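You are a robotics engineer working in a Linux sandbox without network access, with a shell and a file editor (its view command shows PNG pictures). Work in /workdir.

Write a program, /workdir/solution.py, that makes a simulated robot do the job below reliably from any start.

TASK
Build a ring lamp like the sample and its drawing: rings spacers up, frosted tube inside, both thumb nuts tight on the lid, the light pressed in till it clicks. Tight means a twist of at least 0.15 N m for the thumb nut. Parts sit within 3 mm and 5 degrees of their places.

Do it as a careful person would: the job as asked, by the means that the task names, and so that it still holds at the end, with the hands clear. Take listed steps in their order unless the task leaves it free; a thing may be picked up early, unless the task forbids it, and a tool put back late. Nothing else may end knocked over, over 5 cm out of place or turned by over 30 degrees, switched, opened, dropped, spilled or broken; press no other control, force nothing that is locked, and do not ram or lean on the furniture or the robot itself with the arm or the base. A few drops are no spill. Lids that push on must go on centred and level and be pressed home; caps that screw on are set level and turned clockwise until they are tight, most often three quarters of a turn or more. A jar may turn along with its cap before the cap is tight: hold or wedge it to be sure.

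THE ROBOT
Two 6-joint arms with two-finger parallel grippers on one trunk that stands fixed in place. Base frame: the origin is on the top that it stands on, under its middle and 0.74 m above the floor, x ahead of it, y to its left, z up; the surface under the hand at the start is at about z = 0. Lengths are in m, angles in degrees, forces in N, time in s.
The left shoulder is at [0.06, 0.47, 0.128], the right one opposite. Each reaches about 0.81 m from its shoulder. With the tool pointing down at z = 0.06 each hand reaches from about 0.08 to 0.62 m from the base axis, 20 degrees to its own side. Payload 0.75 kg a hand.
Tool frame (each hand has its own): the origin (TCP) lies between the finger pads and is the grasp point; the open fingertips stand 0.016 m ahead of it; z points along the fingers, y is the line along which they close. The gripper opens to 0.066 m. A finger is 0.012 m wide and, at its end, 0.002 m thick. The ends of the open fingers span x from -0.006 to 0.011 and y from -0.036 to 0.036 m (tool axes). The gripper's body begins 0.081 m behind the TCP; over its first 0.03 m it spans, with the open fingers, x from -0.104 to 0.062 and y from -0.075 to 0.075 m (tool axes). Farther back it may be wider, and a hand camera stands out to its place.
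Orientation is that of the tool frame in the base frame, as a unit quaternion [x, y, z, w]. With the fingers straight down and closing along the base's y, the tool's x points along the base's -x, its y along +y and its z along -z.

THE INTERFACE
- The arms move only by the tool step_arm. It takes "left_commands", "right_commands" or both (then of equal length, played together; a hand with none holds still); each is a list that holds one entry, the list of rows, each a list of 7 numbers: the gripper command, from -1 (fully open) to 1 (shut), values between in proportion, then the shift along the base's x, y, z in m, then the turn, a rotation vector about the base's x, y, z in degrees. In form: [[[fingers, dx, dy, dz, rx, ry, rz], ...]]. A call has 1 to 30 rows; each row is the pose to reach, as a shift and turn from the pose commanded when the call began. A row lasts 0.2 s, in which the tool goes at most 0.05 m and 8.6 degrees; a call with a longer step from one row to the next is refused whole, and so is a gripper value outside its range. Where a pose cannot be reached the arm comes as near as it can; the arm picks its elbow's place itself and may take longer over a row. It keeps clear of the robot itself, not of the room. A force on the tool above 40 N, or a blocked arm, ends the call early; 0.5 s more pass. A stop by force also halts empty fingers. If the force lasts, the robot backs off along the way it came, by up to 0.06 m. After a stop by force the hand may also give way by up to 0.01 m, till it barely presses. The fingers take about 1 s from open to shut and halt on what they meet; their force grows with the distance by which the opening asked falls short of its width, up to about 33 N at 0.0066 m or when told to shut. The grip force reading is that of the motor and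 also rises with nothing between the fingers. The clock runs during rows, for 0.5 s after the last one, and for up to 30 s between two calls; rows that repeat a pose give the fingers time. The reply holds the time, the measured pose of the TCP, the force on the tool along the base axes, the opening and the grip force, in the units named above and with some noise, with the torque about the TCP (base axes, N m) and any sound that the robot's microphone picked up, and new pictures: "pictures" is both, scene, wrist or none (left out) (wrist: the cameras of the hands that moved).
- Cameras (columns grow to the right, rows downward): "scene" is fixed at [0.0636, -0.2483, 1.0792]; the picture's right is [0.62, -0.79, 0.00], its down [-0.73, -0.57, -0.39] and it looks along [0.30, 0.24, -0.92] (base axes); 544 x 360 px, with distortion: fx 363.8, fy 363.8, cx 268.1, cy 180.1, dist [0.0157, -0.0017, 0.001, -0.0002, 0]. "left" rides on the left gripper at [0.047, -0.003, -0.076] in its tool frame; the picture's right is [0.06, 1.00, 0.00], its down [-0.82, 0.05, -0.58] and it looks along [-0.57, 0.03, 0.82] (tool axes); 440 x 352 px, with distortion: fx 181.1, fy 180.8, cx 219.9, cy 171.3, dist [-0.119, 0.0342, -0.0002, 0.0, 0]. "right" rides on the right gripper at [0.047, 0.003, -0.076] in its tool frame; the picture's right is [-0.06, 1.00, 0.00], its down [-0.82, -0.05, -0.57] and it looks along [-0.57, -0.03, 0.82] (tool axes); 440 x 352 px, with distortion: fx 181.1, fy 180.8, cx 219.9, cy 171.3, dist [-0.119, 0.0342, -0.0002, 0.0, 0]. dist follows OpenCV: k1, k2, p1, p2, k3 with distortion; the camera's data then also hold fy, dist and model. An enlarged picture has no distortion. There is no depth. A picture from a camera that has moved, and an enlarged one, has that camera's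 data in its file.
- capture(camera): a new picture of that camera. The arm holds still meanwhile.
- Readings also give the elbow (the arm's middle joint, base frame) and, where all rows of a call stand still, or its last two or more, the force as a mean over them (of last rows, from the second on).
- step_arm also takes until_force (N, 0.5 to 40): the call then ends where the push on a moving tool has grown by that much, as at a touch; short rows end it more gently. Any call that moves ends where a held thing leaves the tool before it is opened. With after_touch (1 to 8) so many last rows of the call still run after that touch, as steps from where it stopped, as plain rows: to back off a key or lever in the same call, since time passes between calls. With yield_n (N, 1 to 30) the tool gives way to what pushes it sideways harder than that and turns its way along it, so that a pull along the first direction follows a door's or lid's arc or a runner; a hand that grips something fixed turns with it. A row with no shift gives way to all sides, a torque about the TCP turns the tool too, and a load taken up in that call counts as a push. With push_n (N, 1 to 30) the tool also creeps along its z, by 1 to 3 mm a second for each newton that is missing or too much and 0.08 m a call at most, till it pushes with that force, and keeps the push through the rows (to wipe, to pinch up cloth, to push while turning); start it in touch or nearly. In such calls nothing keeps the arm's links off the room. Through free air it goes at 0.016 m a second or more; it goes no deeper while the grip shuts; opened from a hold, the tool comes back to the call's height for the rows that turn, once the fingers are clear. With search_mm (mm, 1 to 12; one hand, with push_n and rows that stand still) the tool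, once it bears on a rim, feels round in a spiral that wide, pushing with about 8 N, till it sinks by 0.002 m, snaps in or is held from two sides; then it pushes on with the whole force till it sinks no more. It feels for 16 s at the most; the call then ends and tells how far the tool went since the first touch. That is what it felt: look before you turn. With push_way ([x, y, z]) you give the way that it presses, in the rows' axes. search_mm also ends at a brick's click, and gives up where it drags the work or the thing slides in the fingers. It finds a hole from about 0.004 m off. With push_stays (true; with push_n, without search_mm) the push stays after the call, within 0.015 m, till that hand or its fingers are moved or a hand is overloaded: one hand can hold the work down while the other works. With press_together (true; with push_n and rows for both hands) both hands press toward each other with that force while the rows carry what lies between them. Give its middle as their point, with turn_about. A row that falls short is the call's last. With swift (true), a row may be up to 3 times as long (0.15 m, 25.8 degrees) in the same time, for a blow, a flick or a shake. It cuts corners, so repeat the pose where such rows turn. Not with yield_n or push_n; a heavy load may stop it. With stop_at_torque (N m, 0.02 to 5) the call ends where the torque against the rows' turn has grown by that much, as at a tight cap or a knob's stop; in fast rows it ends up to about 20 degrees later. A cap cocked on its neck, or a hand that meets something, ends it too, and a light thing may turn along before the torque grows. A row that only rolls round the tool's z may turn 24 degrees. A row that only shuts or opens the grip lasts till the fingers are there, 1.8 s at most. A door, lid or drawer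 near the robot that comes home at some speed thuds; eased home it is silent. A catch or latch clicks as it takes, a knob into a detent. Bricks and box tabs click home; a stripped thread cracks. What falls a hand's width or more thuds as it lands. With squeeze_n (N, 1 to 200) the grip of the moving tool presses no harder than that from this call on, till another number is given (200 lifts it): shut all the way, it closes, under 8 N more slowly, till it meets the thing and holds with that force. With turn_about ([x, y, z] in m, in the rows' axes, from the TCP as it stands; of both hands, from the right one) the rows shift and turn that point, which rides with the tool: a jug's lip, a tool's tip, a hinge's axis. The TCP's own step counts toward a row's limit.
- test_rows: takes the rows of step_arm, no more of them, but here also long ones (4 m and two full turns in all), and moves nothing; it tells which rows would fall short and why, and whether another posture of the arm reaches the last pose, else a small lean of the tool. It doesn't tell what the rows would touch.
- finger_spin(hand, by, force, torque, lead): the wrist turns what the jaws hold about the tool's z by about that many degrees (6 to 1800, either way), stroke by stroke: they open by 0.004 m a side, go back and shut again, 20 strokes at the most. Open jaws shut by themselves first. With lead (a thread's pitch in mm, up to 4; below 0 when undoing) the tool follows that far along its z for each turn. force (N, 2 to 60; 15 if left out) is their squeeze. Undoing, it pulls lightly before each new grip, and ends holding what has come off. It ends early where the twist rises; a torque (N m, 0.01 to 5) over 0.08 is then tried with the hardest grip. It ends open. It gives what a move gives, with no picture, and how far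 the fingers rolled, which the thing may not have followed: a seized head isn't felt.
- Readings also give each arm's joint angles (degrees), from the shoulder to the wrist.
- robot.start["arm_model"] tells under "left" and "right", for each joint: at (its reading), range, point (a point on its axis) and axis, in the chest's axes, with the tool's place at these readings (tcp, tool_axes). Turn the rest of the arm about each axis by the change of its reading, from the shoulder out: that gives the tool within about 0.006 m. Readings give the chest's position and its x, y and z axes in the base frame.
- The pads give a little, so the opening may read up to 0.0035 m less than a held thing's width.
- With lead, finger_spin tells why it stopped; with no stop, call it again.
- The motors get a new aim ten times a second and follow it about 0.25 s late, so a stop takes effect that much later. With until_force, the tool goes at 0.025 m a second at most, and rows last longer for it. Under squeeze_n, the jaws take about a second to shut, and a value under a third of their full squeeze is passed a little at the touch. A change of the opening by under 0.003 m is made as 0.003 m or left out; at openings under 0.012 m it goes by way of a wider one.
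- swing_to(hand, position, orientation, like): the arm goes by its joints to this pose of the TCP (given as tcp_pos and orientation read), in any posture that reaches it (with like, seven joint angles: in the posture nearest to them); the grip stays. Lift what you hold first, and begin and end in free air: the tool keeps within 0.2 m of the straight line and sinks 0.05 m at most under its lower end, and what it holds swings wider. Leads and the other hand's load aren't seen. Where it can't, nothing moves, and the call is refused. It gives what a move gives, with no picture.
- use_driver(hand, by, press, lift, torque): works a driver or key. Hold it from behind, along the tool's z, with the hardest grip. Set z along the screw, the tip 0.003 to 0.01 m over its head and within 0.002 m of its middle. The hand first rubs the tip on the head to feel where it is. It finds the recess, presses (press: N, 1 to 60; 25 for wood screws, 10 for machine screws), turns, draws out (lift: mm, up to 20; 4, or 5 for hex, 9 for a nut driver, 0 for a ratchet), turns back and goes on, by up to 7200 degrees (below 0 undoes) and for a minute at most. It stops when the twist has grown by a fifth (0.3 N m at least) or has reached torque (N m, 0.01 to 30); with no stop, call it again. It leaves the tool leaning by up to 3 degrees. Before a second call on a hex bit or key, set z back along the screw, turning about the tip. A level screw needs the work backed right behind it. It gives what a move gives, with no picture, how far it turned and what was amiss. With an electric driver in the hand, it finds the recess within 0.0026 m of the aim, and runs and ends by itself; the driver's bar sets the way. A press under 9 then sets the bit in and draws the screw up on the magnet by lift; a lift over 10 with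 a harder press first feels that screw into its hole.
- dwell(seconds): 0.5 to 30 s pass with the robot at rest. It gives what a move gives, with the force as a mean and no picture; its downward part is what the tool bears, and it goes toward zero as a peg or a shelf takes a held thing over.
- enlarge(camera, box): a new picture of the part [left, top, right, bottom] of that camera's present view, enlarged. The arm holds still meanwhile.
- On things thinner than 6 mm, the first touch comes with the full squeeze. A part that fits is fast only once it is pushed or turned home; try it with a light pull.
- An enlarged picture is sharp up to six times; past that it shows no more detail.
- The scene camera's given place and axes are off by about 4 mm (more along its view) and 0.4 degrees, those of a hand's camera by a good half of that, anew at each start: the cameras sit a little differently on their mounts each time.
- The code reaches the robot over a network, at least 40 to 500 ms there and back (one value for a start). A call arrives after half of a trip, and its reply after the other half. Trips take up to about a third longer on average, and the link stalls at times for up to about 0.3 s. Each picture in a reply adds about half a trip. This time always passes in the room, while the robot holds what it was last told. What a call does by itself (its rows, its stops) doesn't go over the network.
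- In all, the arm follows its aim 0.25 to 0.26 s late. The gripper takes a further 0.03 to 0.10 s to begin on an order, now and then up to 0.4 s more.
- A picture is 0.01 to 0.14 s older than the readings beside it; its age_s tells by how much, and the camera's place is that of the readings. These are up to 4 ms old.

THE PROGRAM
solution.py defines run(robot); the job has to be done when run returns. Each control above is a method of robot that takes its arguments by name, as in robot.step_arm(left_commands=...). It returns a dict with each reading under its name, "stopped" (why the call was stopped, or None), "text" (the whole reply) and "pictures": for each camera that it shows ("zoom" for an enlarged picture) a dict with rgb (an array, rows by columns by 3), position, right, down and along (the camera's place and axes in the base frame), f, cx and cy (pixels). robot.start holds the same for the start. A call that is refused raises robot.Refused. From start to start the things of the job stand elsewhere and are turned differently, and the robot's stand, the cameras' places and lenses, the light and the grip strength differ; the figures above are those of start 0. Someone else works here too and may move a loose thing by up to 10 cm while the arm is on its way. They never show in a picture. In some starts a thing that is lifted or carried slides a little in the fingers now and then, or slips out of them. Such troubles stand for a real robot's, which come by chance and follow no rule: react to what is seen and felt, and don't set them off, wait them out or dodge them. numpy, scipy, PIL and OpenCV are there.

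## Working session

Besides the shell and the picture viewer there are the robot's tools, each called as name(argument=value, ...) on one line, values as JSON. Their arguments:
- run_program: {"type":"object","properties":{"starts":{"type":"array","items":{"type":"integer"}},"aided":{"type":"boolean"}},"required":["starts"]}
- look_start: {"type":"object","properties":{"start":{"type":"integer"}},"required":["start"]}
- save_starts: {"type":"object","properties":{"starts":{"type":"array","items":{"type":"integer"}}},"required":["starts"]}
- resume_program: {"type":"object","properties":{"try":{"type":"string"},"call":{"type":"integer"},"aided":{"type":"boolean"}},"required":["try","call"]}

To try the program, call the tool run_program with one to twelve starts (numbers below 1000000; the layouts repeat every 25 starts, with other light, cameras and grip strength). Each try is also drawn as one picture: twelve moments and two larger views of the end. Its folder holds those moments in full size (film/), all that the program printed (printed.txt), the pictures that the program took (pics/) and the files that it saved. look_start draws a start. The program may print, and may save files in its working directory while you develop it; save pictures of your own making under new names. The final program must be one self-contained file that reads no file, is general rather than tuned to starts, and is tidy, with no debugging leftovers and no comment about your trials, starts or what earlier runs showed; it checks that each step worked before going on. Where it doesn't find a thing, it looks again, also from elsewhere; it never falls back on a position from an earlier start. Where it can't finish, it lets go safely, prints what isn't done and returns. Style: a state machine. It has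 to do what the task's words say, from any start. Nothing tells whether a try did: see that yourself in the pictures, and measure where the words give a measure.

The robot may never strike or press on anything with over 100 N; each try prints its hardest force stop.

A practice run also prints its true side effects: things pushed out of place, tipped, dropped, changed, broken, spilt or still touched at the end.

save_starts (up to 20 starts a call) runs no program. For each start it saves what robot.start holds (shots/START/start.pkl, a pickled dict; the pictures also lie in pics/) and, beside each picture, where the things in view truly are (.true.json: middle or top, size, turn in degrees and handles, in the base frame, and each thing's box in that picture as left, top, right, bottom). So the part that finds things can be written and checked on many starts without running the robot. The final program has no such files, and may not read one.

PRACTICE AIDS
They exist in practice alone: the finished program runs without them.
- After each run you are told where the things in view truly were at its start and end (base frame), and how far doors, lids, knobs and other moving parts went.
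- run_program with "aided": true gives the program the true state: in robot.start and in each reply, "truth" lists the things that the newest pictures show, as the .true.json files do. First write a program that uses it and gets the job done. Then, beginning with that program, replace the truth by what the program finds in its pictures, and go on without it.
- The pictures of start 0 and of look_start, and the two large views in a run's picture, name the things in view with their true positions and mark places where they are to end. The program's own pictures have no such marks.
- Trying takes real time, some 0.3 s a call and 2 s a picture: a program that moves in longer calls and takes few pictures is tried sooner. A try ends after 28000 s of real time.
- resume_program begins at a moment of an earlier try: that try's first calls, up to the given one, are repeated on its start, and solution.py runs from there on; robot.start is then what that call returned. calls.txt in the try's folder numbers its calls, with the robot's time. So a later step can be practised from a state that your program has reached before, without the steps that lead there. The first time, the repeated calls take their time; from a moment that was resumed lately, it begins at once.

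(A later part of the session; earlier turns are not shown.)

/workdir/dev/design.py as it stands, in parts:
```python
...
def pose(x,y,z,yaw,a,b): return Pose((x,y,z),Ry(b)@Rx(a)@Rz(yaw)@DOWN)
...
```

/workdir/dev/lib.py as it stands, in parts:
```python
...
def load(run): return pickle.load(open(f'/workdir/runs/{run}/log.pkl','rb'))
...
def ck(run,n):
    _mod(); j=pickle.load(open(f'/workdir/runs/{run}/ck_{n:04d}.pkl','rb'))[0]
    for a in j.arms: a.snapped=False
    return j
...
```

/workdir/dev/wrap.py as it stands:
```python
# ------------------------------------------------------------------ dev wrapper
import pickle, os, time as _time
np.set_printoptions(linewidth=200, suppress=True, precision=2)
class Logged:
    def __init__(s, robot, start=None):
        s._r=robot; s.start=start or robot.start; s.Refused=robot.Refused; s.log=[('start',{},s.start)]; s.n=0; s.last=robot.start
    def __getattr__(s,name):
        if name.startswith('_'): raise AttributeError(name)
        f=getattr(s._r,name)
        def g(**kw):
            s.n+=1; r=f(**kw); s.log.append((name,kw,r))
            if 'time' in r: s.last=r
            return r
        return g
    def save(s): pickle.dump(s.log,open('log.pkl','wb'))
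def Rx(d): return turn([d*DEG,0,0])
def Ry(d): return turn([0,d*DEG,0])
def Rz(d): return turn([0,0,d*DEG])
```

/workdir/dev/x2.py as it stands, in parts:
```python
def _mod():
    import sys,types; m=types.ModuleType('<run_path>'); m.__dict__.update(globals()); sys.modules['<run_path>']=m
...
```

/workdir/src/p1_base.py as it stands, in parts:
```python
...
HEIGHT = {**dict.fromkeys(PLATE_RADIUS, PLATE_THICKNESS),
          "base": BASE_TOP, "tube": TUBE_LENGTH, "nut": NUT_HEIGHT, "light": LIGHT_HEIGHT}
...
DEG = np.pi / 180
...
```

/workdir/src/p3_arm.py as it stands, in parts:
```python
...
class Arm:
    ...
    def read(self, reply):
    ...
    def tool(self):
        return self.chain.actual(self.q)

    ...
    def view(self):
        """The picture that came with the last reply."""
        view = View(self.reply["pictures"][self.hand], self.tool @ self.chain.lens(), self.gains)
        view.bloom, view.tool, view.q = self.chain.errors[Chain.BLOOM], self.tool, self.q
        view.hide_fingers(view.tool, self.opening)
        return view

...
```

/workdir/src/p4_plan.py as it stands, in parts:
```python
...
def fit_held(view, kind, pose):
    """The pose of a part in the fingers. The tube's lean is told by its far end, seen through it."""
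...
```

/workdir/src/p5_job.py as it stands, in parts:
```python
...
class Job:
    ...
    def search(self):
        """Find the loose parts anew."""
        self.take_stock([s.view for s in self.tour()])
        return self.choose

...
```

```bash
cd /workdir; grep -n "step 5" runs/042_start24/notes.txt | head -20; awk '/step 5 choose/{f=1} f' runs/042_start24/notes.txt | head -120 | cut -c1-220
```

```text
117:[158] t=605 step 5 choose
119:[160] t=612 step 5 inspect
121:[162] t=623 step 5 pick
125:[171] t=650 step 5 bring
127:[172] t=654 step 5 thread
131:[174] t=659 step 5 recover
132:[182] t=677 step 5 check
137:[184] t=688 step 5 recover
138:[190] t=704 step 5 search
147:[230] t=891 step 5 choose
149:[230] t=891 step 5 inspect
151:[232] t=932 step 5 pick
155:[242] t=956 step 5 bring
157:[243] t=962 step 5 thread
163:[249] t=980 step 5 check
166:[251] t=991 step 5 reseat
169:[262] t=1024 step 5 check
172:[264] t=1035 step 5 reseat
175:[274] t=1066 step 5 check
178:[276] t=1076 step 5 reseat
[158] t=605 step 5 choose
    plan right large [43.33 -2.08  8.8 ] [-122.05 -122.05  -10.68] [0.36 0.   0.17] [0.25 0.23 0.15]
[160] t=612 step 5 inspect
    lamp [-0.11  0.17 -0.   -0.    0.    0.52] 0.75 420 [([0.364, 0.004, 0.078], -90.0, 0)] -89.3
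[162] t=623 step 5 pick
    before [ 0.43  0.6   0.15 -0.07  0.18 -0.07] 0.82 107
    before [ 0.02 -0.08  0.15 -0.01 -0.25  0.15] 0.79 100
    opening 0.0333 0.0349 [-0.82 -0.89 -1.52 -0.35  0.32  0.13]
[171] t=650 step 5 bring
    in hand [-0.11 -0.16 -0.09  0.25 -0.63  0.07] 0.73 77
[172] t=654 step 5 thread
    stroke 9.0 0 [ 0.36  0.15 15.7   0.71 -0.22 -0.1 ] [0. 0. 0. 0. 0. 0.] [1.3 2.3 2.9]
    stop stopped in row 8 (right hand): the held thing left the tool; the commanded pose is now the measured one
    SETBACK the right arm stopped: stopped in row 8 (right hand): the held thing left the tool; the commanded pose is now the measured one
[174] t=659 step 5 recover
[182] t=677 step 5 check
    lamp [ 0.1  -0.83 -0.   -0.    0.    0.06] 0.44 227 [] -89.2
    lamp [-0.24  0.64 -0.    0.    0.   -0.17] 0.72 403 [] -89.4
    placed [-0.39 -1.48 -4.03  0.41  1.08 -0.  ] 0.2 47
    SETBACK the large is not in its place
[184] t=688 step 5 recover
[190] t=704 step 5 search
    seen nut 1.0 [200.77  39.16  16.  ] [ 0. -0. -0.] 0.93 288
    seen small 0.99 [154.37 -78.59   9.  ] [  0.     0.   -34.53] 0.85 561
    seen nut 0.99 [272.44  70.74  16.  ] [-0.  0. -0.] 0.92 333
    seen medium 0.98 [ 427.73 -329.38    9.  ] [  0.    -0.   -86.52] 0.84 582
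    seen lid 0.98 [335.54 512.76   9.  ] [-0.   -0.    3.04] 0.81 526
    seen light 0.89 [160.43 237.64  36.  ] [-0. -0.  0.] 0.75 291
    seen large 0.88 [ 484.16 -139.13    9.  ] [  0.    -0.   -29.98] 0.86 579
    seen tube 0.81 [ 441.3  -436.71  110.  ] [-0. -0. -0.] 0.89 689
[230] t=891 step 5 choose
    plan right large [42.39  9.2   8.8 ] [-104.6  -136.32   -9.15] [0.36 0.01 0.17] [0.5  0.51 0.22]
[230] t=891 step 5 inspect
    lamp [ 0.11  0.18 -0.    0.    0.   -0.37] 0.77 428 [] -89.8
[232] t=932 step 5 pick
    before [-0.63 -0.1   4.79 -0.03 -0.06 -0.1 ] 0.8 102
    before [0.12 0.24 0.5  0.11 0.   0.11] 0.77 97
    opening 0.0342 0.0349 [ 0.18 -0.69 -0.43 -0.32  0.18 -0.2 ]
[242] t=956 step 5 bring
    in hand [ 3.76  0.7  -0.05  1.3  -3.23 -5.7 ] 0.8 85
[243] t=962 step 5 thread
    stroke 9.0 0 [-2.37  3.26 12.51  0.14 -0.17  0.1 ] [0. 0. 0. 0. 0. 0.] [2.3 5.8 1.3]
    stroke 9.0 14 [ 0.63 -0.82  1.49 -0.53  0.29  0.07] [ 2.14 -2.94 -3.16 -0.12  0.15 -0.09] [ 6.8 11.1  3.1]
    stroke -7.0 0 [  0.13  -0.71 -11.12  -0.43   0.3    0.29] [ 1.76 -2.44  1.34  0.2  -0.02 -0.13] [ 7.2 12.5  1.9]
    stroke -60.0 0 [  0.65  -0.1  -54.54   0.47  -0.12   0.19] [ 1.76 -2.44  1.34  0.2  -0.02 -0.13] [4.7 7.  5.4]
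    in hand [-0.05 -0.19  0.02  0.26 -0.09 -0.17] 0.69 73
[249] t=980 step 5 check
    lamp [ 0.7  -0.32  0.    0.   -0.    1.72] 0.65 337 [([0.364, 0.004, 0.078], -90.0, 0)] -88.1
    placed [-0.22 -0.31  5.21 -0.13 -0.06 -0.01] 0.71 164
[251] t=991 step 5 reseat
    opening 0.0342 0.0349 [-1.29  0.72  1.6   0.14  0.03  0.86]
    stroke -60.0 0 [ -2.19   0.18 -54.92  -0.07   0.09   0.7 ] [ 1.76 -2.44  1.34  0.2  -0.02 -0.13] [1.1 3.4 3.7]
[262] t=1024 step 5 check
    lamp [-0.45  0.78  0.    0.    0.   -2.11] 0.7 364 [([0.364, 0.004, 0.078], -90.0, 0)] -90.2
    placed [ 0.06  0.1   5.08 -0.15 -0.11 -0.01] 0.73 171
[264] t=1035 step 5 reseat
    opening 0.0347 0.0349 [-1.48 -0.81  1.24 -0.1  -0.08  0.49]
    stroke -60.0 0 [  0.12  -1.35 -55.07   0.09  -0.12   0.48] [ 1.76 -2.44  1.34  0.2  -0.02 -0.13] [1.4 2.8 2.2]
[274] t=1066 step 5 check
    lamp [ 0.11 -0.32  0.    0.    0.    0.05] 0.67 349 [([0.364, 0.004, 0.078], -90.0, 0)] -90.1
    placed [-0.02 -0.06  5.04 -0.21 -0.11 -0.01] 0.74 171
[276] t=1076 step 5 reseat
    opening 0.035 0.0349 [-0.34  0.25  2.07  0.25 -0.26  0.7 ]
    stroke -60.0 0 [ -0.13   0.16 -54.88   0.32  -0.33   0.84] [ 1.76 -2.44  1.34  0.2  -0.02 -0.13] [3.6 6.9 5.9]
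[287] t=1105 step 5 check
    lamp [-0.05  0.12  0.    0.   -0.   -0.27] 0.68 351 [([0.364, 0.004, 0.078], -90.0, 0)] -90.4
    placed [ 0.03 -0.01  4.83 -0.04 -0.13 -0.  ] 0.69 161
[289] t=1116 step 5 reseat
    opening 0.0342 0.0349 [-1.75 -0.07  1.39 -0.1   0.04  0.5 ]
    stroke -60.0 0 [ -0.64   1.34 -55.12   0.21  -0.09   0.36] [ 1.76 -2.44  1.34  0.2  -0.02 -0.13] [3.6 6.8 5.2]
[299] t=1142 step 5 check
    lamp [-0.11  0.17  0.    0.   -0.   -0.61] 0.69 355 [([0.364, 0.005, 0.078], -91.0, 0)] -91.0
    placed [ 0.06 -0.11  4.84 -0.25 -0.23 -0.01] 0.74 172
[301] t=1153 step 5 reseat
    opening 0.0347 0.0349 [-1.11 -0.13 -0.02  0.27  0.21  0.55]
    stroke -60.0 0 [ -1.45   0.64 -54.81   0.19   0.02   0.47] [ 1.76 -2.44  1.34  0.2  -0.02 -0.13] [0.6 1.9 1.9]
[312] t=1180 step 5 check
    lamp [ 0.31  0.75  0.    0.   -0.   -0.06] 0.65 336 [([0.364, 0.005, 0.078], -92.0, 0)] -91.1
    placed [ 0.01  0.32  4.76 -0.2  -0.23 -0.  ] 0.74 172
[314] t=1191 step 5 reseat
    opening 0.0344 0.0349 [-1.82 -0.51  1.47 -0.14 -0.18  0.57]
    stroke -60.0 0 [ -0.3   -0.66 -55.18   0.09  -0.     0.36] [ 1.76 -2.44  1.34  0.2  -0.02 -0.13] [0.4 1.5 3.5]
[326] t=1223 step 5 check
    lamp [ 0.41 -0.04  0.    0.   -0.    1.57] 0.55 285 [([0.364, 0.005, 0.078], -92.0, 0)] -89.5
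    placed [-0.6   0.26  4.9   0.01 -0.09 -0.  ] 0.71 165
[328] t=1234 step 5 reseat
    opening 0.0339 0.0349 [-2.79 -0.98  3.13 -0.16  0.03  0.27]
    stroke -60.0 0 [  0.37   0.   -55.05   0.37  -0.19   0.04] [ 1.76 -2.44  1.34  0.2  -0.02 -0.13] [3.4 7.8 4.1]
[340] t=1267 step 5 check
    lamp [-0.61 -0.24  0.    0.   -0.   -2.61] 0.69 357 [([0.364, 0.005, 0.078], -92.0, 0)] -92.1
    placed [ 0.    0.07  4.61  0.01 -0.15  0.  ] 0.7 161
[342] t=1278 step 5 reseat
    opening 0.0344 0.0349 [-1.85 -0.25  1.12 -0.1   0.07  0.8 ]
    stroke -60.0 0 [ -0.     1.21 -55.42   0.23  -0.09   0.13] [ 1.76 -2.44  1.34  0.2  -0.02 -0.13] [4.  7.6 4.1]
[351] t=1304 step 5 check
    lamp [ 0.52  0.39  0.    0.   -0.    2.11] 0.56 289 [([0.364, 0.006, 0.078], -93.0, 0)] -90.0
    placed [-0.5   0.04  4.99 -0.11 -0.18 -0.01] 0.76 176
[353] t=1315 step 5 reseat
    opening 0.0342 0.0349 [-1.73 -0.32  1.43 -0.24 -0.1   0.64]
    stroke -60.0 0 [ -1.72   0.25 -55.02  -0.03   0.1    0.24] [ 1.76 -2.44  1.34  0.2  -0.02 -0.13] [0.5 1.8 2.5]
[363] t=1344 step 5 check
    lamp [-0.5  -0.19  0.    0.    0.   -3.52] 0.67 347 [([0.365, 0.005, 0.078], -94.0, 0)] -93.5
    placed [-0.02 -0.03  4.77 -0.12 -0.17 -0.  ] 0.67 156
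[365] t=1355 step 5 reseat
    opening 0.0344 0.0349 [-1.7  -0.39  3.07  0.17  0.12  0.26]
    stroke -60.0 0 [ -0.49  -0.9  -55.25  -0.02  -0.     0.23] [ 1.76 -2.44  1.34  0.2  -0.02 -0.13] [0.3 0.7 2.3]
[376] t=1387 step 5 check
    lamp [-0.09  0.27  0.    0.   -0.    0.24] 0.68 353 [([0.365, 0.005, 0.078], -94.0, 0)] -93.3
    placed [ 0.06  0.08  4.84 -0.08 -0.08 -0.  ] 0.73 169
[378] t=1397 step 5 reseat
    opening 0.0347 0.0349 [-0.86  0.    2.09  0.11  0.11  0.72]
    stroke -60.0 0 [  0.39  -0.21 -55.18  -0.04  -0.01   0.45] [ 1.76 -2.44  1.34  0.2  -0.02 -0.13] [2.6 4.  3.4]
[389] t=1425 step 5 check
    lamp [ 0.07  0.12  0.    0.   -0.   -0.58] 0.67 348 [([0.365, 0.006, 0.078], -94.0, 0)] -93.9
    placed [ 0.02  0.06  4.84 -0.06 -0.21 -0.01] 0.74 173
[391] t=1436 step 5 reseat
    opening 0.0344 0.0349 [-1.36 -0.12  1.5   0.04  0.23  0.71]
    stroke -60.0 0 [  0.27   1.1  -55.12   0.36  -0.21   0.15] [ 1.76 -2.44  1.34  0.2  -0.02 -0.13] [3.5 6.9 4. ]
[402] t=1463 step 5 check
    lamp [-0.01  0.1   0.    0.   -0.   -0.17] 0.69 361 [([0.365, 0.006, 0.078], -94.0, 0)] -94.0
```

```bash
cd /workdir; awk '/step 11 choose/{f=1} f' runs/042_start18/notes.txt | head -70 | cut -c1-220; ls runs/042_start18 | tail -30; cat dev/lib.py dev/w7.py dev/mont.py
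```

```text
[500] t=1787 step 11 choose
    plan right nut [0.   4.49 3.51] [ 119.27 -119.27   15.7 ] [ 0.36 -0.03  0.17] [1.   0.99 0.53]
[502] t=1797 step 11 inspect
    lamp [-0.2  -0.   -0.   -0.   -0.   -0.35] 0.68 295 [([0.358, 0.002, 0.078], -81.0, 0)] -82.0
[504] t=1809 step 11 pick
    before [-0.35  0.31 -0.82 -0.01 -0.01  0.  ] 0.71 51
    before [-0.06 -0.07 -0.43  0.03  0.01  0.  ] 0.86 62
    opening 0.0211 0.0236 [ 0.62 -1.34 -1.73 -0.2   0.07 -0.19]
[515] t=1840 step 11 bring
    in hand [ 0.29 -1.   -4.4   0.   -0.    0.  ] 0.67 30
    lamp [ 0.07  0.08  0.    0.   -0.   -0.  ] 0.49 71
[518] t=1855 step 11 set_on
    stroke 9.0 0 [ 1.41 -1.17 13.15  0.32 -0.36 -0.15] [0. 0. 0. 0. 0. 0.] [1.5 2.1 1.1]
    stroke 9.0 14 [ 1.93  0.04 14.27  0.56 -0.38 -0.48] [-1.27  1.06 -3.74 -0.29  0.32  0.14] [1.2 0.7 2.6]
    stroke -5.0 0 [ 0.6  -0.54 -3.75  0.15 -0.21 -0.11] [-2.43  1.03 -6.9  -0.62  0.55  0.43] [0.  0.7 2.1]
[523] t=1867 step 11 screw
    lean 0 right
    nut [5.87 1.79 3.02] 0.26 [([0.358, 0.002, 0.078], -81.0, 0), ([0.352, -0.016, 0.158], -9.0, 90), ([0.353, 0.038, 0.155], -39.0, 0)]
    SETBACK the nut is not seen on its rod
[530] t=1887 step 11 recover
[538] t=1908 step 11 check
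    lamp [-0.02  0.09 -0.   -0.   -0.   -0.03] 0.47 249 [([0.358, 0.002, 0.078], -81.0, 0)] -82.1
    lamp [ 0.01 -0.06 -0.    0.   -0.    0.38] 0.6 259 [([0.358, 0.002, 0.078], -81.0, 0)] -81.7
    placed [-0.57  1.26  2.68  0.    0.    0.  ] 0.25 36
    SETBACK the nut is not in its place
[540] t=1920 step 11 recover
[546] t=1941 step 11 search
    seen light 0.86 [319.98 218.61  36.  ] [-0.  0.  0.] 0.89 386
[586] t=2144 step 11 choose
    SETBACK no nut is to be seen
[586] t=2144 step 11 recover
[590] t=2179 step 11 search
    seen light 0.87 [319.91 218.86  36.  ] [-0. -0. -0.] 0.92 407
[630] t=2381 step 11 choose
    SETBACK no nut is to be seen
[630] t=2381 step 11 recover
[634] t=2417 step 11 search
    seen light 0.89 [319.85 218.63  36.  ] [-0.  0. -0.] 0.9 376
[674] t=2618 step 11 choose
    SETBACK no nut is to be seen
[674] t=2618 step 11 recover
o0344_lamp10_0.jpg
o0344_lamp10_1.jpg
o0345_look10.jpg
o0346_look10.jpg
o0353_beside10.jpg
o0353_held10.jpg
o0366_nut10.jpg
o0385_nut10.jpg
o0402_nut10.jpg
o0419_nut10.jpg
o0436_nut10.jpg
o0452_nut10.jpg
o0465_nut10.jpg
o0483_nut10.jpg
o0500_lamp10_0.jpg
o0500_lamp10_1.jpg
o0500_placed10.jpg
o0504_lamp11_0.jpg
o0504_lamp11_1.jpg
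o0506_look11.jpg
o0507_look11.jpg
o0517_beside11.jpg
o0517_held11.jpg
o0530_nut11.jpg
o0540_lamp11_0.jpg
o0540_lamp11_1.jpg
o0540_placed11.jpg
pics
printed.txt
solution.py
import glob,sys,pickle,time
exec(''.join(open(f).read() for f in sorted(glob.glob('/workdir/src/p*.py')))+open('/workdir/dev/wrap.py').read()+open('/workdir/dev/x2.py').read())
def load(run): return pickle.load(open(f'/workdir/runs/{run}/log.pkl','rb'))
def reading(r,h): return Pose(r[h+'_tcp_pos'],Rotation.from_quat(r[h+'_orientation']).as_matrix())
def qof(c,r,h): return c.solve(reading(r,h),np.array(r[h+'_joint angles'])[JOINTS]*DEG,c.nominal,False)[0]
def ck(run,n):
    _mod(); j=pickle.load(open(f'/workdir/runs/{run}/ck_{n:04d}.pkl','rb'))[0]
    for a in j.arms: a.snapped=False
    return j
def overlay(name,view,items,k=2):
    im=cv2.resize(np.clip(view.rgb,0,255).astype(np.uint8)[...,::-1],None,fx=k,fy=k,interpolation=cv2.INTER_CUBIC).copy()
    im[cv2.resize(view.clear,None,fx=k,fy=k)<0.5,0]=110
    for o,p in items:
        o=o(p.inverse().place(view.pose.p)) if callable(o) else o
        o=joined(*o.values()) if isinstance(o,dict) else o
        for u in view.project(p.place(o[0])): cv2.circle(im,tuple(np.clip((u+0.5)*k*16-8,-1e6,1e6).astype(int).tolist()),12,(0,0,255),-1,cv2.LINE_AA,4)
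    cv2.imwrite(f'/workdir/out/{name}.png',im)
import sys; A=sys.argv[1:]; sys.argv=['x']; __name__='x'; exec(open('/workdir/dev/lib.py').read())
import os
L=load(A[0]); cks=sorted(int(f[3:7]) for f in os.listdir(f'runs/{A[0]}') if f.startswith('ck_')); j=ck(A[0],cks[0]); a=j.arms[A[3]=='right']
for n in range(int(A[1]),int(A[2])):
    name,kw,r=L[n]; a.read(r); rows=kw.get(a.hand+'_commands',[[[0]*7]])[0]
    print(n,name[:5],len(rows),np.array(rows[-1][1:4])*1e3,'tool',a.tool.p*1e3,'z',a.tool.R[:,2],'q',(a.q/DEG).round(),'w',a.opening,'F',a.force,[(t['centre'],t['tilt']) for t in r.get('truth',[]) if len(A)>4 and A[4] in t['name'] and apart(t['centre'],a.tool.p)<0.15])
import sys, cv2, numpy as np, os
# usage: mont.py out cols scale files...
out=sys.argv[1]; cols=int(sys.argv[2]); sc=float(sys.argv[3]); fs=sys.argv[4:]
ims=[]
for f in fs:
    im=cv2.imread(f); im=cv2.resize(im,None,fx=sc,fy=sc,interpolation=cv2.INTER_CUBIC if sc>1 else cv2.INTER_AREA)
    cv2.putText(im,os.path.basename(f)[:-4],(3,12),0,0.45,(0,255,255),1); ims.append(im)
H=max(i.shape[0] for i in ims); W=max(i.shape[1] for i in ims)
rows=(len(ims)+cols-1)//cols
m=np.zeros((rows*H,cols*W,3),np.uint8)
for k,i in enumerate(ims): m[k//cols*H:k//cols*H+i.shape[0],k%cols*W:k%cols*W+i.shape[1]]=i
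cv2.imwrite(out,m)
```

```bash
cd /workdir; python dev/mont.py out/m.png 2 0.9 runs/042_start18/o0507_look11.jpg runs/042_start18/o0517_held11.jpg runs/042_start18/o0353_held10.jpg runs/042_start18/o0530_nut11.jpg; python dev/w7.py 042_start18 506 524 right nut | cut -c1-260
```

```text
506 step_ 12 [45.23 59.64 -5.46] tool [255.15  56.41  66.46] z [ 0.23 -0.12 -0.97] q [ 75.  51.  41. -16.  91. -73.] w 0.0419 F [ -3.5 -14.   -1.5] [([0.263, 0.053, 0.008], 0), ([0.353, 0.038, 0.155], 0)]
507 step_ 5 [ -0.06   0.86 -20.81] tool [256.07  59.42  49.76] z [ 0.23 -0.11 -0.97] q [ 75.  52.  43. -16.  88. -72.] w 0.0419 F [-1.3 -2.2  1.9] [([0.263, 0.053, 0.008], 0), ([0.353, 0.038, 0.155], 0)]
508 step_ 2 [ 0.8  -2.42 -9.2 ] tool [255.8   57.48  40.26] z [ 0.23 -0.13 -0.97] q [ 75.  53.  43. -16.  88. -72.] w 0.0419 F [0.7 3.7 2.2] [([0.263, 0.053, 0.008], 0), ([0.353, 0.038, 0.155], 0)]
509 step_ 6 [  0.26   0.49 -19.  ] tool [256.52  58.6   22.56] z [ 0.22 -0.13 -0.97] q [ 75.  54.  44. -16.  86. -71.] w 0.0419 F [0.2 0.3 2.5] [([0.263, 0.053, 0.008], 0), ([0.353, 0.038, 0.155], 0)]
510 step_ 2 [ 0.44 -1.77 -3.44] tool [256.18  56.54  16.55] z [ 0.22 -0.13 -0.97] q [ 75.  54.  45. -16.  85. -71.] w 0.0419 F [-0.4  1.4  4.4] [([0.263, 0.053, 0.008], 0), ([0.353, 0.038, 0.155], 0)]
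511 step_ 2 [ 0.71 -0.12  1.37] tool [256.18  56.54  16.55] z [ 0.22 -0.13 -0.97] q [ 75.  54.  45. -16.  85. -71.] w 0.0419 F [-0.3  2.5  3.8] [([0.263, 0.053, 0.008], 0), ([0.353, 0.038, 0.155], 0)]
512 step_ 2 [ 0.71 -0.12  1.37] tool [256.18  56.54  16.65] z [ 0.22 -0.13 -0.97] q [ 75.  54.  45. -16.  85. -71.] w 0.0419 F [-1.2  5.1  2.7] [([0.263, 0.053, 0.008], 0), ([0.353, 0.038, 0.155], 0)]
513 step_ 6 [0. 0. 0.] tool [257.68  55.05  16.53] z [ 0.22 -0.13 -0.97] q [ 75.  54.  46. -16.  85. -71.] w 0.0211 F [ 1.6 10.9  5.5] [([0.263, 0.052, 0.008], 0), ([0.353, 0.038, 0.155], 0)]
514 step_ 7 [-0.27 -0.52 20.  ] tool [255.87  49.75  19.44] z [ 0.21 -0.16 -0.96] q [ 75.  54.  46. -16.  87. -72.] w 0.0211 F [-0.6 -0.2 -5. ] [([0.261, 0.047, 0.011], 2), ([0.353, 0.038, 0.155], 0)]
515 step_ 15 [-49.38 -59.1  166.26] tool [214.8   -5.94 194.63] z [ 0.22 -0.14 -0.96] q [ 78.  32.  52. -16. 101. -72.] w 0.0211 F [-0.1 -2.4 -3.2] [([0.219, -0.009, 0.185], 4), ([0.353, 0.038, 0.155], 0)]
516 step_ 30 [ 95.78 -32.15   0.36] tool [307.1  -33.17 195.47] z [ 0.02  0.08 -1.  ] q [60. 27. 59. -0. 90. 56.] w 0.0211 F [ 5.8 10.7  2.9] [([0.308, -0.034, 0.185], 14), ([0.353, 0.038, 0.155], 0)]
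517 step_ 21 [ 56.63 -19.29   0.07] tool [364.31 -52.52 196.38] z [-0.04  0.25 -0.97] q [ 50.  26.  61.  10.  83. 133.] w 0.0211 F [ 3.2  3.9 -1. ] [([0.365, -0.05, 0.186], 3), ([0.353, 0.038, 0.155], 0)]
518 step_ 3 [-2.62 17.52  0.57] tool [362.29 -39.69 204.23] z [-0.04  0.26 -0.97] q [ 51.  28.  57.  10.  85. 135.] w 0.0211 F [-6.6 -9.2 -4.5] [([0.363, -0.037, 0.194], 3), ([0.353, 0.038, 0.155], 0)]
519 step_ 6 [ -0.65   2.34 -13.27] tool [362.89 -35.78 191.32] z [-0.03  0.26 -0.96] q [ 52.  28.  59.   9.  82. 136.] w 0.0211 F [1.5 2.1 1.1] [([0.364, -0.033, 0.181], 4), ([0.353, 0.038, 0.155], 0)]
520 step_ 9 [-1.27  1.06 -3.74] tool [363.4  -34.59 192.43] z [-0.02  0.27 -0.96] q [ 52.  28.  59.   9.  82. 136.] w 0.0211 F [1.2 0.7 2.6] [([0.364, -0.032, 0.182], 4), ([0.353, 0.038, 0.155], 0)]
521 step_ 6 [ -0.89   0.19 -17.15] tool [362.1  -35.12 174.43] z [-0.03  0.26 -0.97] q [ 52.  28.  62.   9.  79. 135.] w 0.0211 F [0.  0.7 2.1] [([0.363, -0.033, 0.164], 3), ([0.353, 0.038, 0.155], 0)]
522 step_ 6 [0. 0. 0.] tool [361.69 -34.82 173.73] z [-0.03  0.26 -0.97] q [ 52.  28.  62.   9.  79. 135.] w 0.0353 F [1.1 1.7 3.5] [([0.352, -0.016, 0.158], 90), ([0.353, 0.038, 0.155], 0)]
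523 step_ 5 [-0.62 -0.49 31.8 ] tool [359.87 -36.   202.05] z [-0.04  0.25 -0.97] q [ 52.  28.  56.   9.  85. 135.] w 0.0353 F [-6.5 -9.3 -4. ] [([0.352, -0.016, 0.158], 90), ([0.353, 0.038, 0.155], 0)]
```

View /workdir/out/m.png

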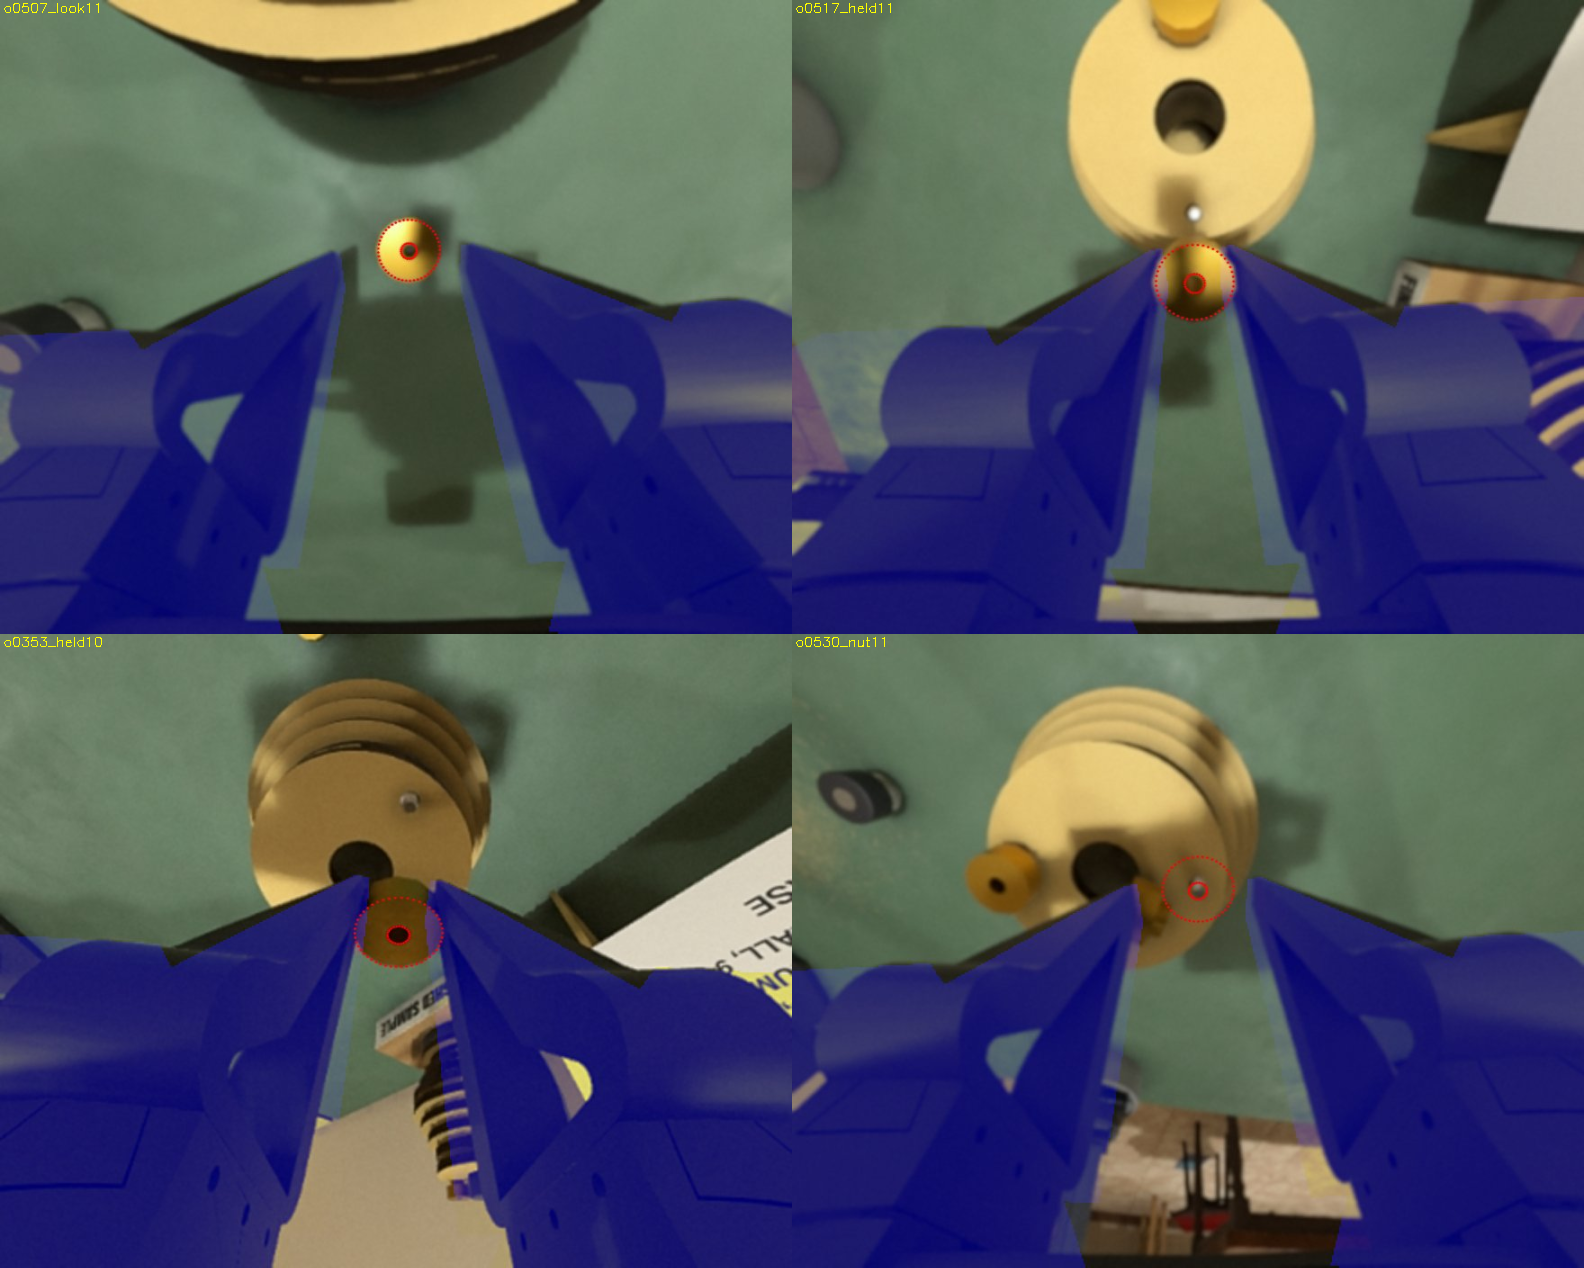

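```bash
cd /workdir; grep -B4 "left the tool" runs/0[23]*/notes.txt runs/04*/notes.txt | grep -E "^\S+-\[|stop st" | cut -c1-150; ls runs/042_start24 | grep -E "o02[34]|o01[67]"; python dev/mont.py out/m.png 2 0.9 runs/042_start24/o0164_look5.jpg runs/042_start24/o0234_look5.jpg runs/042_start24/o0172_held5.jpg runs/042_start24/o0243_held5.jpg
```

```text
runs/021_start5/notes.txt-[32] t=163 step 0 pick
runs/022_start5/notes.txt-[149] t=575 step 4 pick
runs/026_start5/notes.txt-[397] t=1389 step 10 finish
runs/033_start5/notes.txt:    stop stopped in row 18 (left hand): the held thing left the tool; the commanded pose is now the measured one
runs/035_start5/notes.txt-[485] t=1651 step 11 pick
runs/035_start5/notes.txt:    stop stopped in row 5 (left hand): the held thing left the tool; the commanded pose is now the measured one
runs/037_start6/notes.txt-[60] t=246 step 0 pick
runs/037_start6/notes.txt:    stop stopped in row 5 (left hand): the held thing left the tool; the commanded pose is now the measured one
runs/037_start6/notes.txt-[174] t=729 step 3 pick
runs/037_start6/notes.txt-[183] t=754 step 3 bring
runs/037_start6/notes.txt:    stop stopped in row 13 (left hand): the held thing left the tool; the commanded pose is now the measured one
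runs/042_start22/notes.txt-[218] t=765 step 8 pick
runs/042_start22/notes.txt:    stop stopped in row 5 (right hand): the held thing left the tool; the commanded pose is now the measured one
runs/042_start24/notes.txt-[171] t=650 step 5 bring
runs/042_start24/notes.txt-[172] t=654 step 5 thread
runs/042_start24/notes.txt:    stop stopped in row 8 (right hand): the held thing left the tool; the commanded pose is now the measured one
o0162_lamp5_0.jpg
o0162_lamp5_1.jpg
o0164_look5.jpg
o0165_look5.jpg
o0172_held5.jpg
o0232_lamp5_0.jpg
o0232_lamp5_1.jpg
o0234_look5.jpg
o0235_look5.jpg
o0243_held5.jpg
o0247_held5.jpg
```

View /workdir/out/m.png

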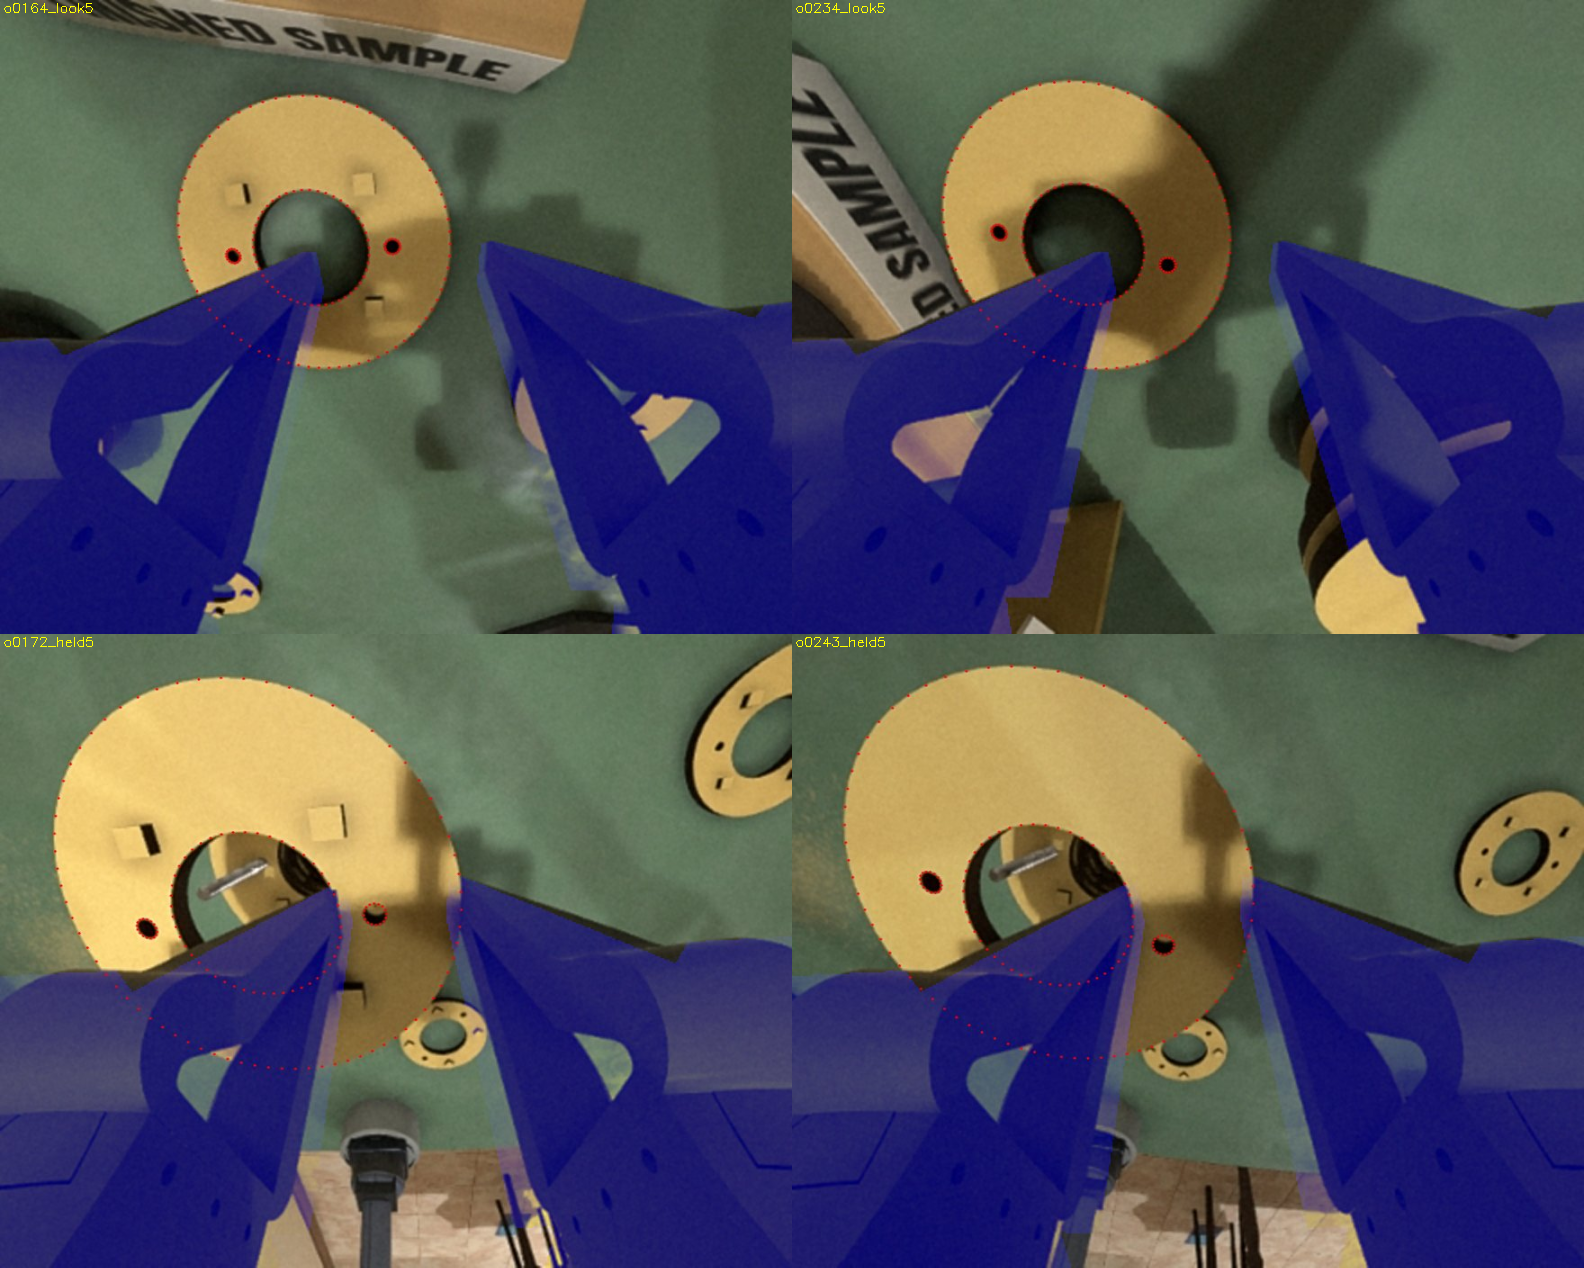

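```bash
cd /workdir; cat > dev/n1.py <<'EOF'
import sys; A=sys.argv[1:]; sys.argv=['x']; __name__='x'; exec(open('/workdir/dev/lib.py').read())
import os,re
data=[]
for run in sorted(os.listdir('runs')):
    if run[:3] not in ('037','038','042') or not os.path.exists(f'runs/{run}/log.pkl'): continue
    txt=open(f'runs/{run}/notes.txt').read()
    L=None
    for m in re.finditer(r'\[(\d+)\] t=\d+ step (10|11|12) bring',txt):
        n=int(m[1]); L=L or load(run)
        if not os.path.exists(f'runs/{run}/ck_{n:04d}.pkl'): continue
        j=ck(run,n); a=j.plan.arm; kind=j.plan.part.kind
        end=int(re.search(r'\[(\d+)\] t=\d+ step \d+ (screw|press|recover|check)',txt[m.end():])[1])
        for k in range(n+1,end+1):
            r=L[k][2]
            if a.hand in r.get('pictures',{}) and 'truth' in r:
                a.read(r); v=a.view()
                t=min([t for t in r['truth'] if ('nut' if kind=='nut' else 'light') in t['name']],key=lambda t:np.linalg.norm(t['centre']-a.tool.p),default=None)
                if t is None: continue
                v.layers={}
                data.append((run,k,kind,v,a.tool@j.held,np.array(t['centre'])+(0,0,HEIGHT[kind]/2),t['tilt']))
    del L
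_mod(); pickle.dump(data,open('out/held_nuts.pkl','wb')); print(len(data))
EOF
python dev/n1.py; cat > dev/n2.py <<'EOF'
import sys; A=sys.argv[1:]; sys.argv=['x']; __name__='x'; exec(open('/workdir/dev/lib.py').read())
_mod(); D=pickle.load(open('out/held_nuts.pkl','rb'))
for run,k,kind,v,prior,true,tilt in D:
    f=fit_held(v,kind,prior)
    print(run,k,kind,'lean',round(v.tool.tilt/DEG),'tilt',tilt,'prior',(prior.p-true)*1e3,'fit',(f.pose.p-true)*1e3,round(f.share,2),f.count)
EOF
python dev/n2.py
```

```text
Traceback (most recent call last):
  File "/workdir/dev/n1.py", line 22, in <module>
    _mod(); pickle.dump(data,open('out/held_nuts.pkl','wb')); print(len(data))
            ~~~~~~~~~~~^^^^^^^^^^^^^^^^^^^^^^^^^^^^^^^^^^^^^
_pickle.PicklingError: Can't pickle <class 'x.View'>: import of module 'x' failed
Traceback (most recent call last):
  File "/workdir/dev/n2.py", line 2, in <module>
    _mod(); D=pickle.load(open('out/held_nuts.pkl','rb'))
              ~~~~~~~~~~~^^^^^^^^^^^^^^^^^^^^^^^^^^^^^^^^
EOFError: Ran out of input
```

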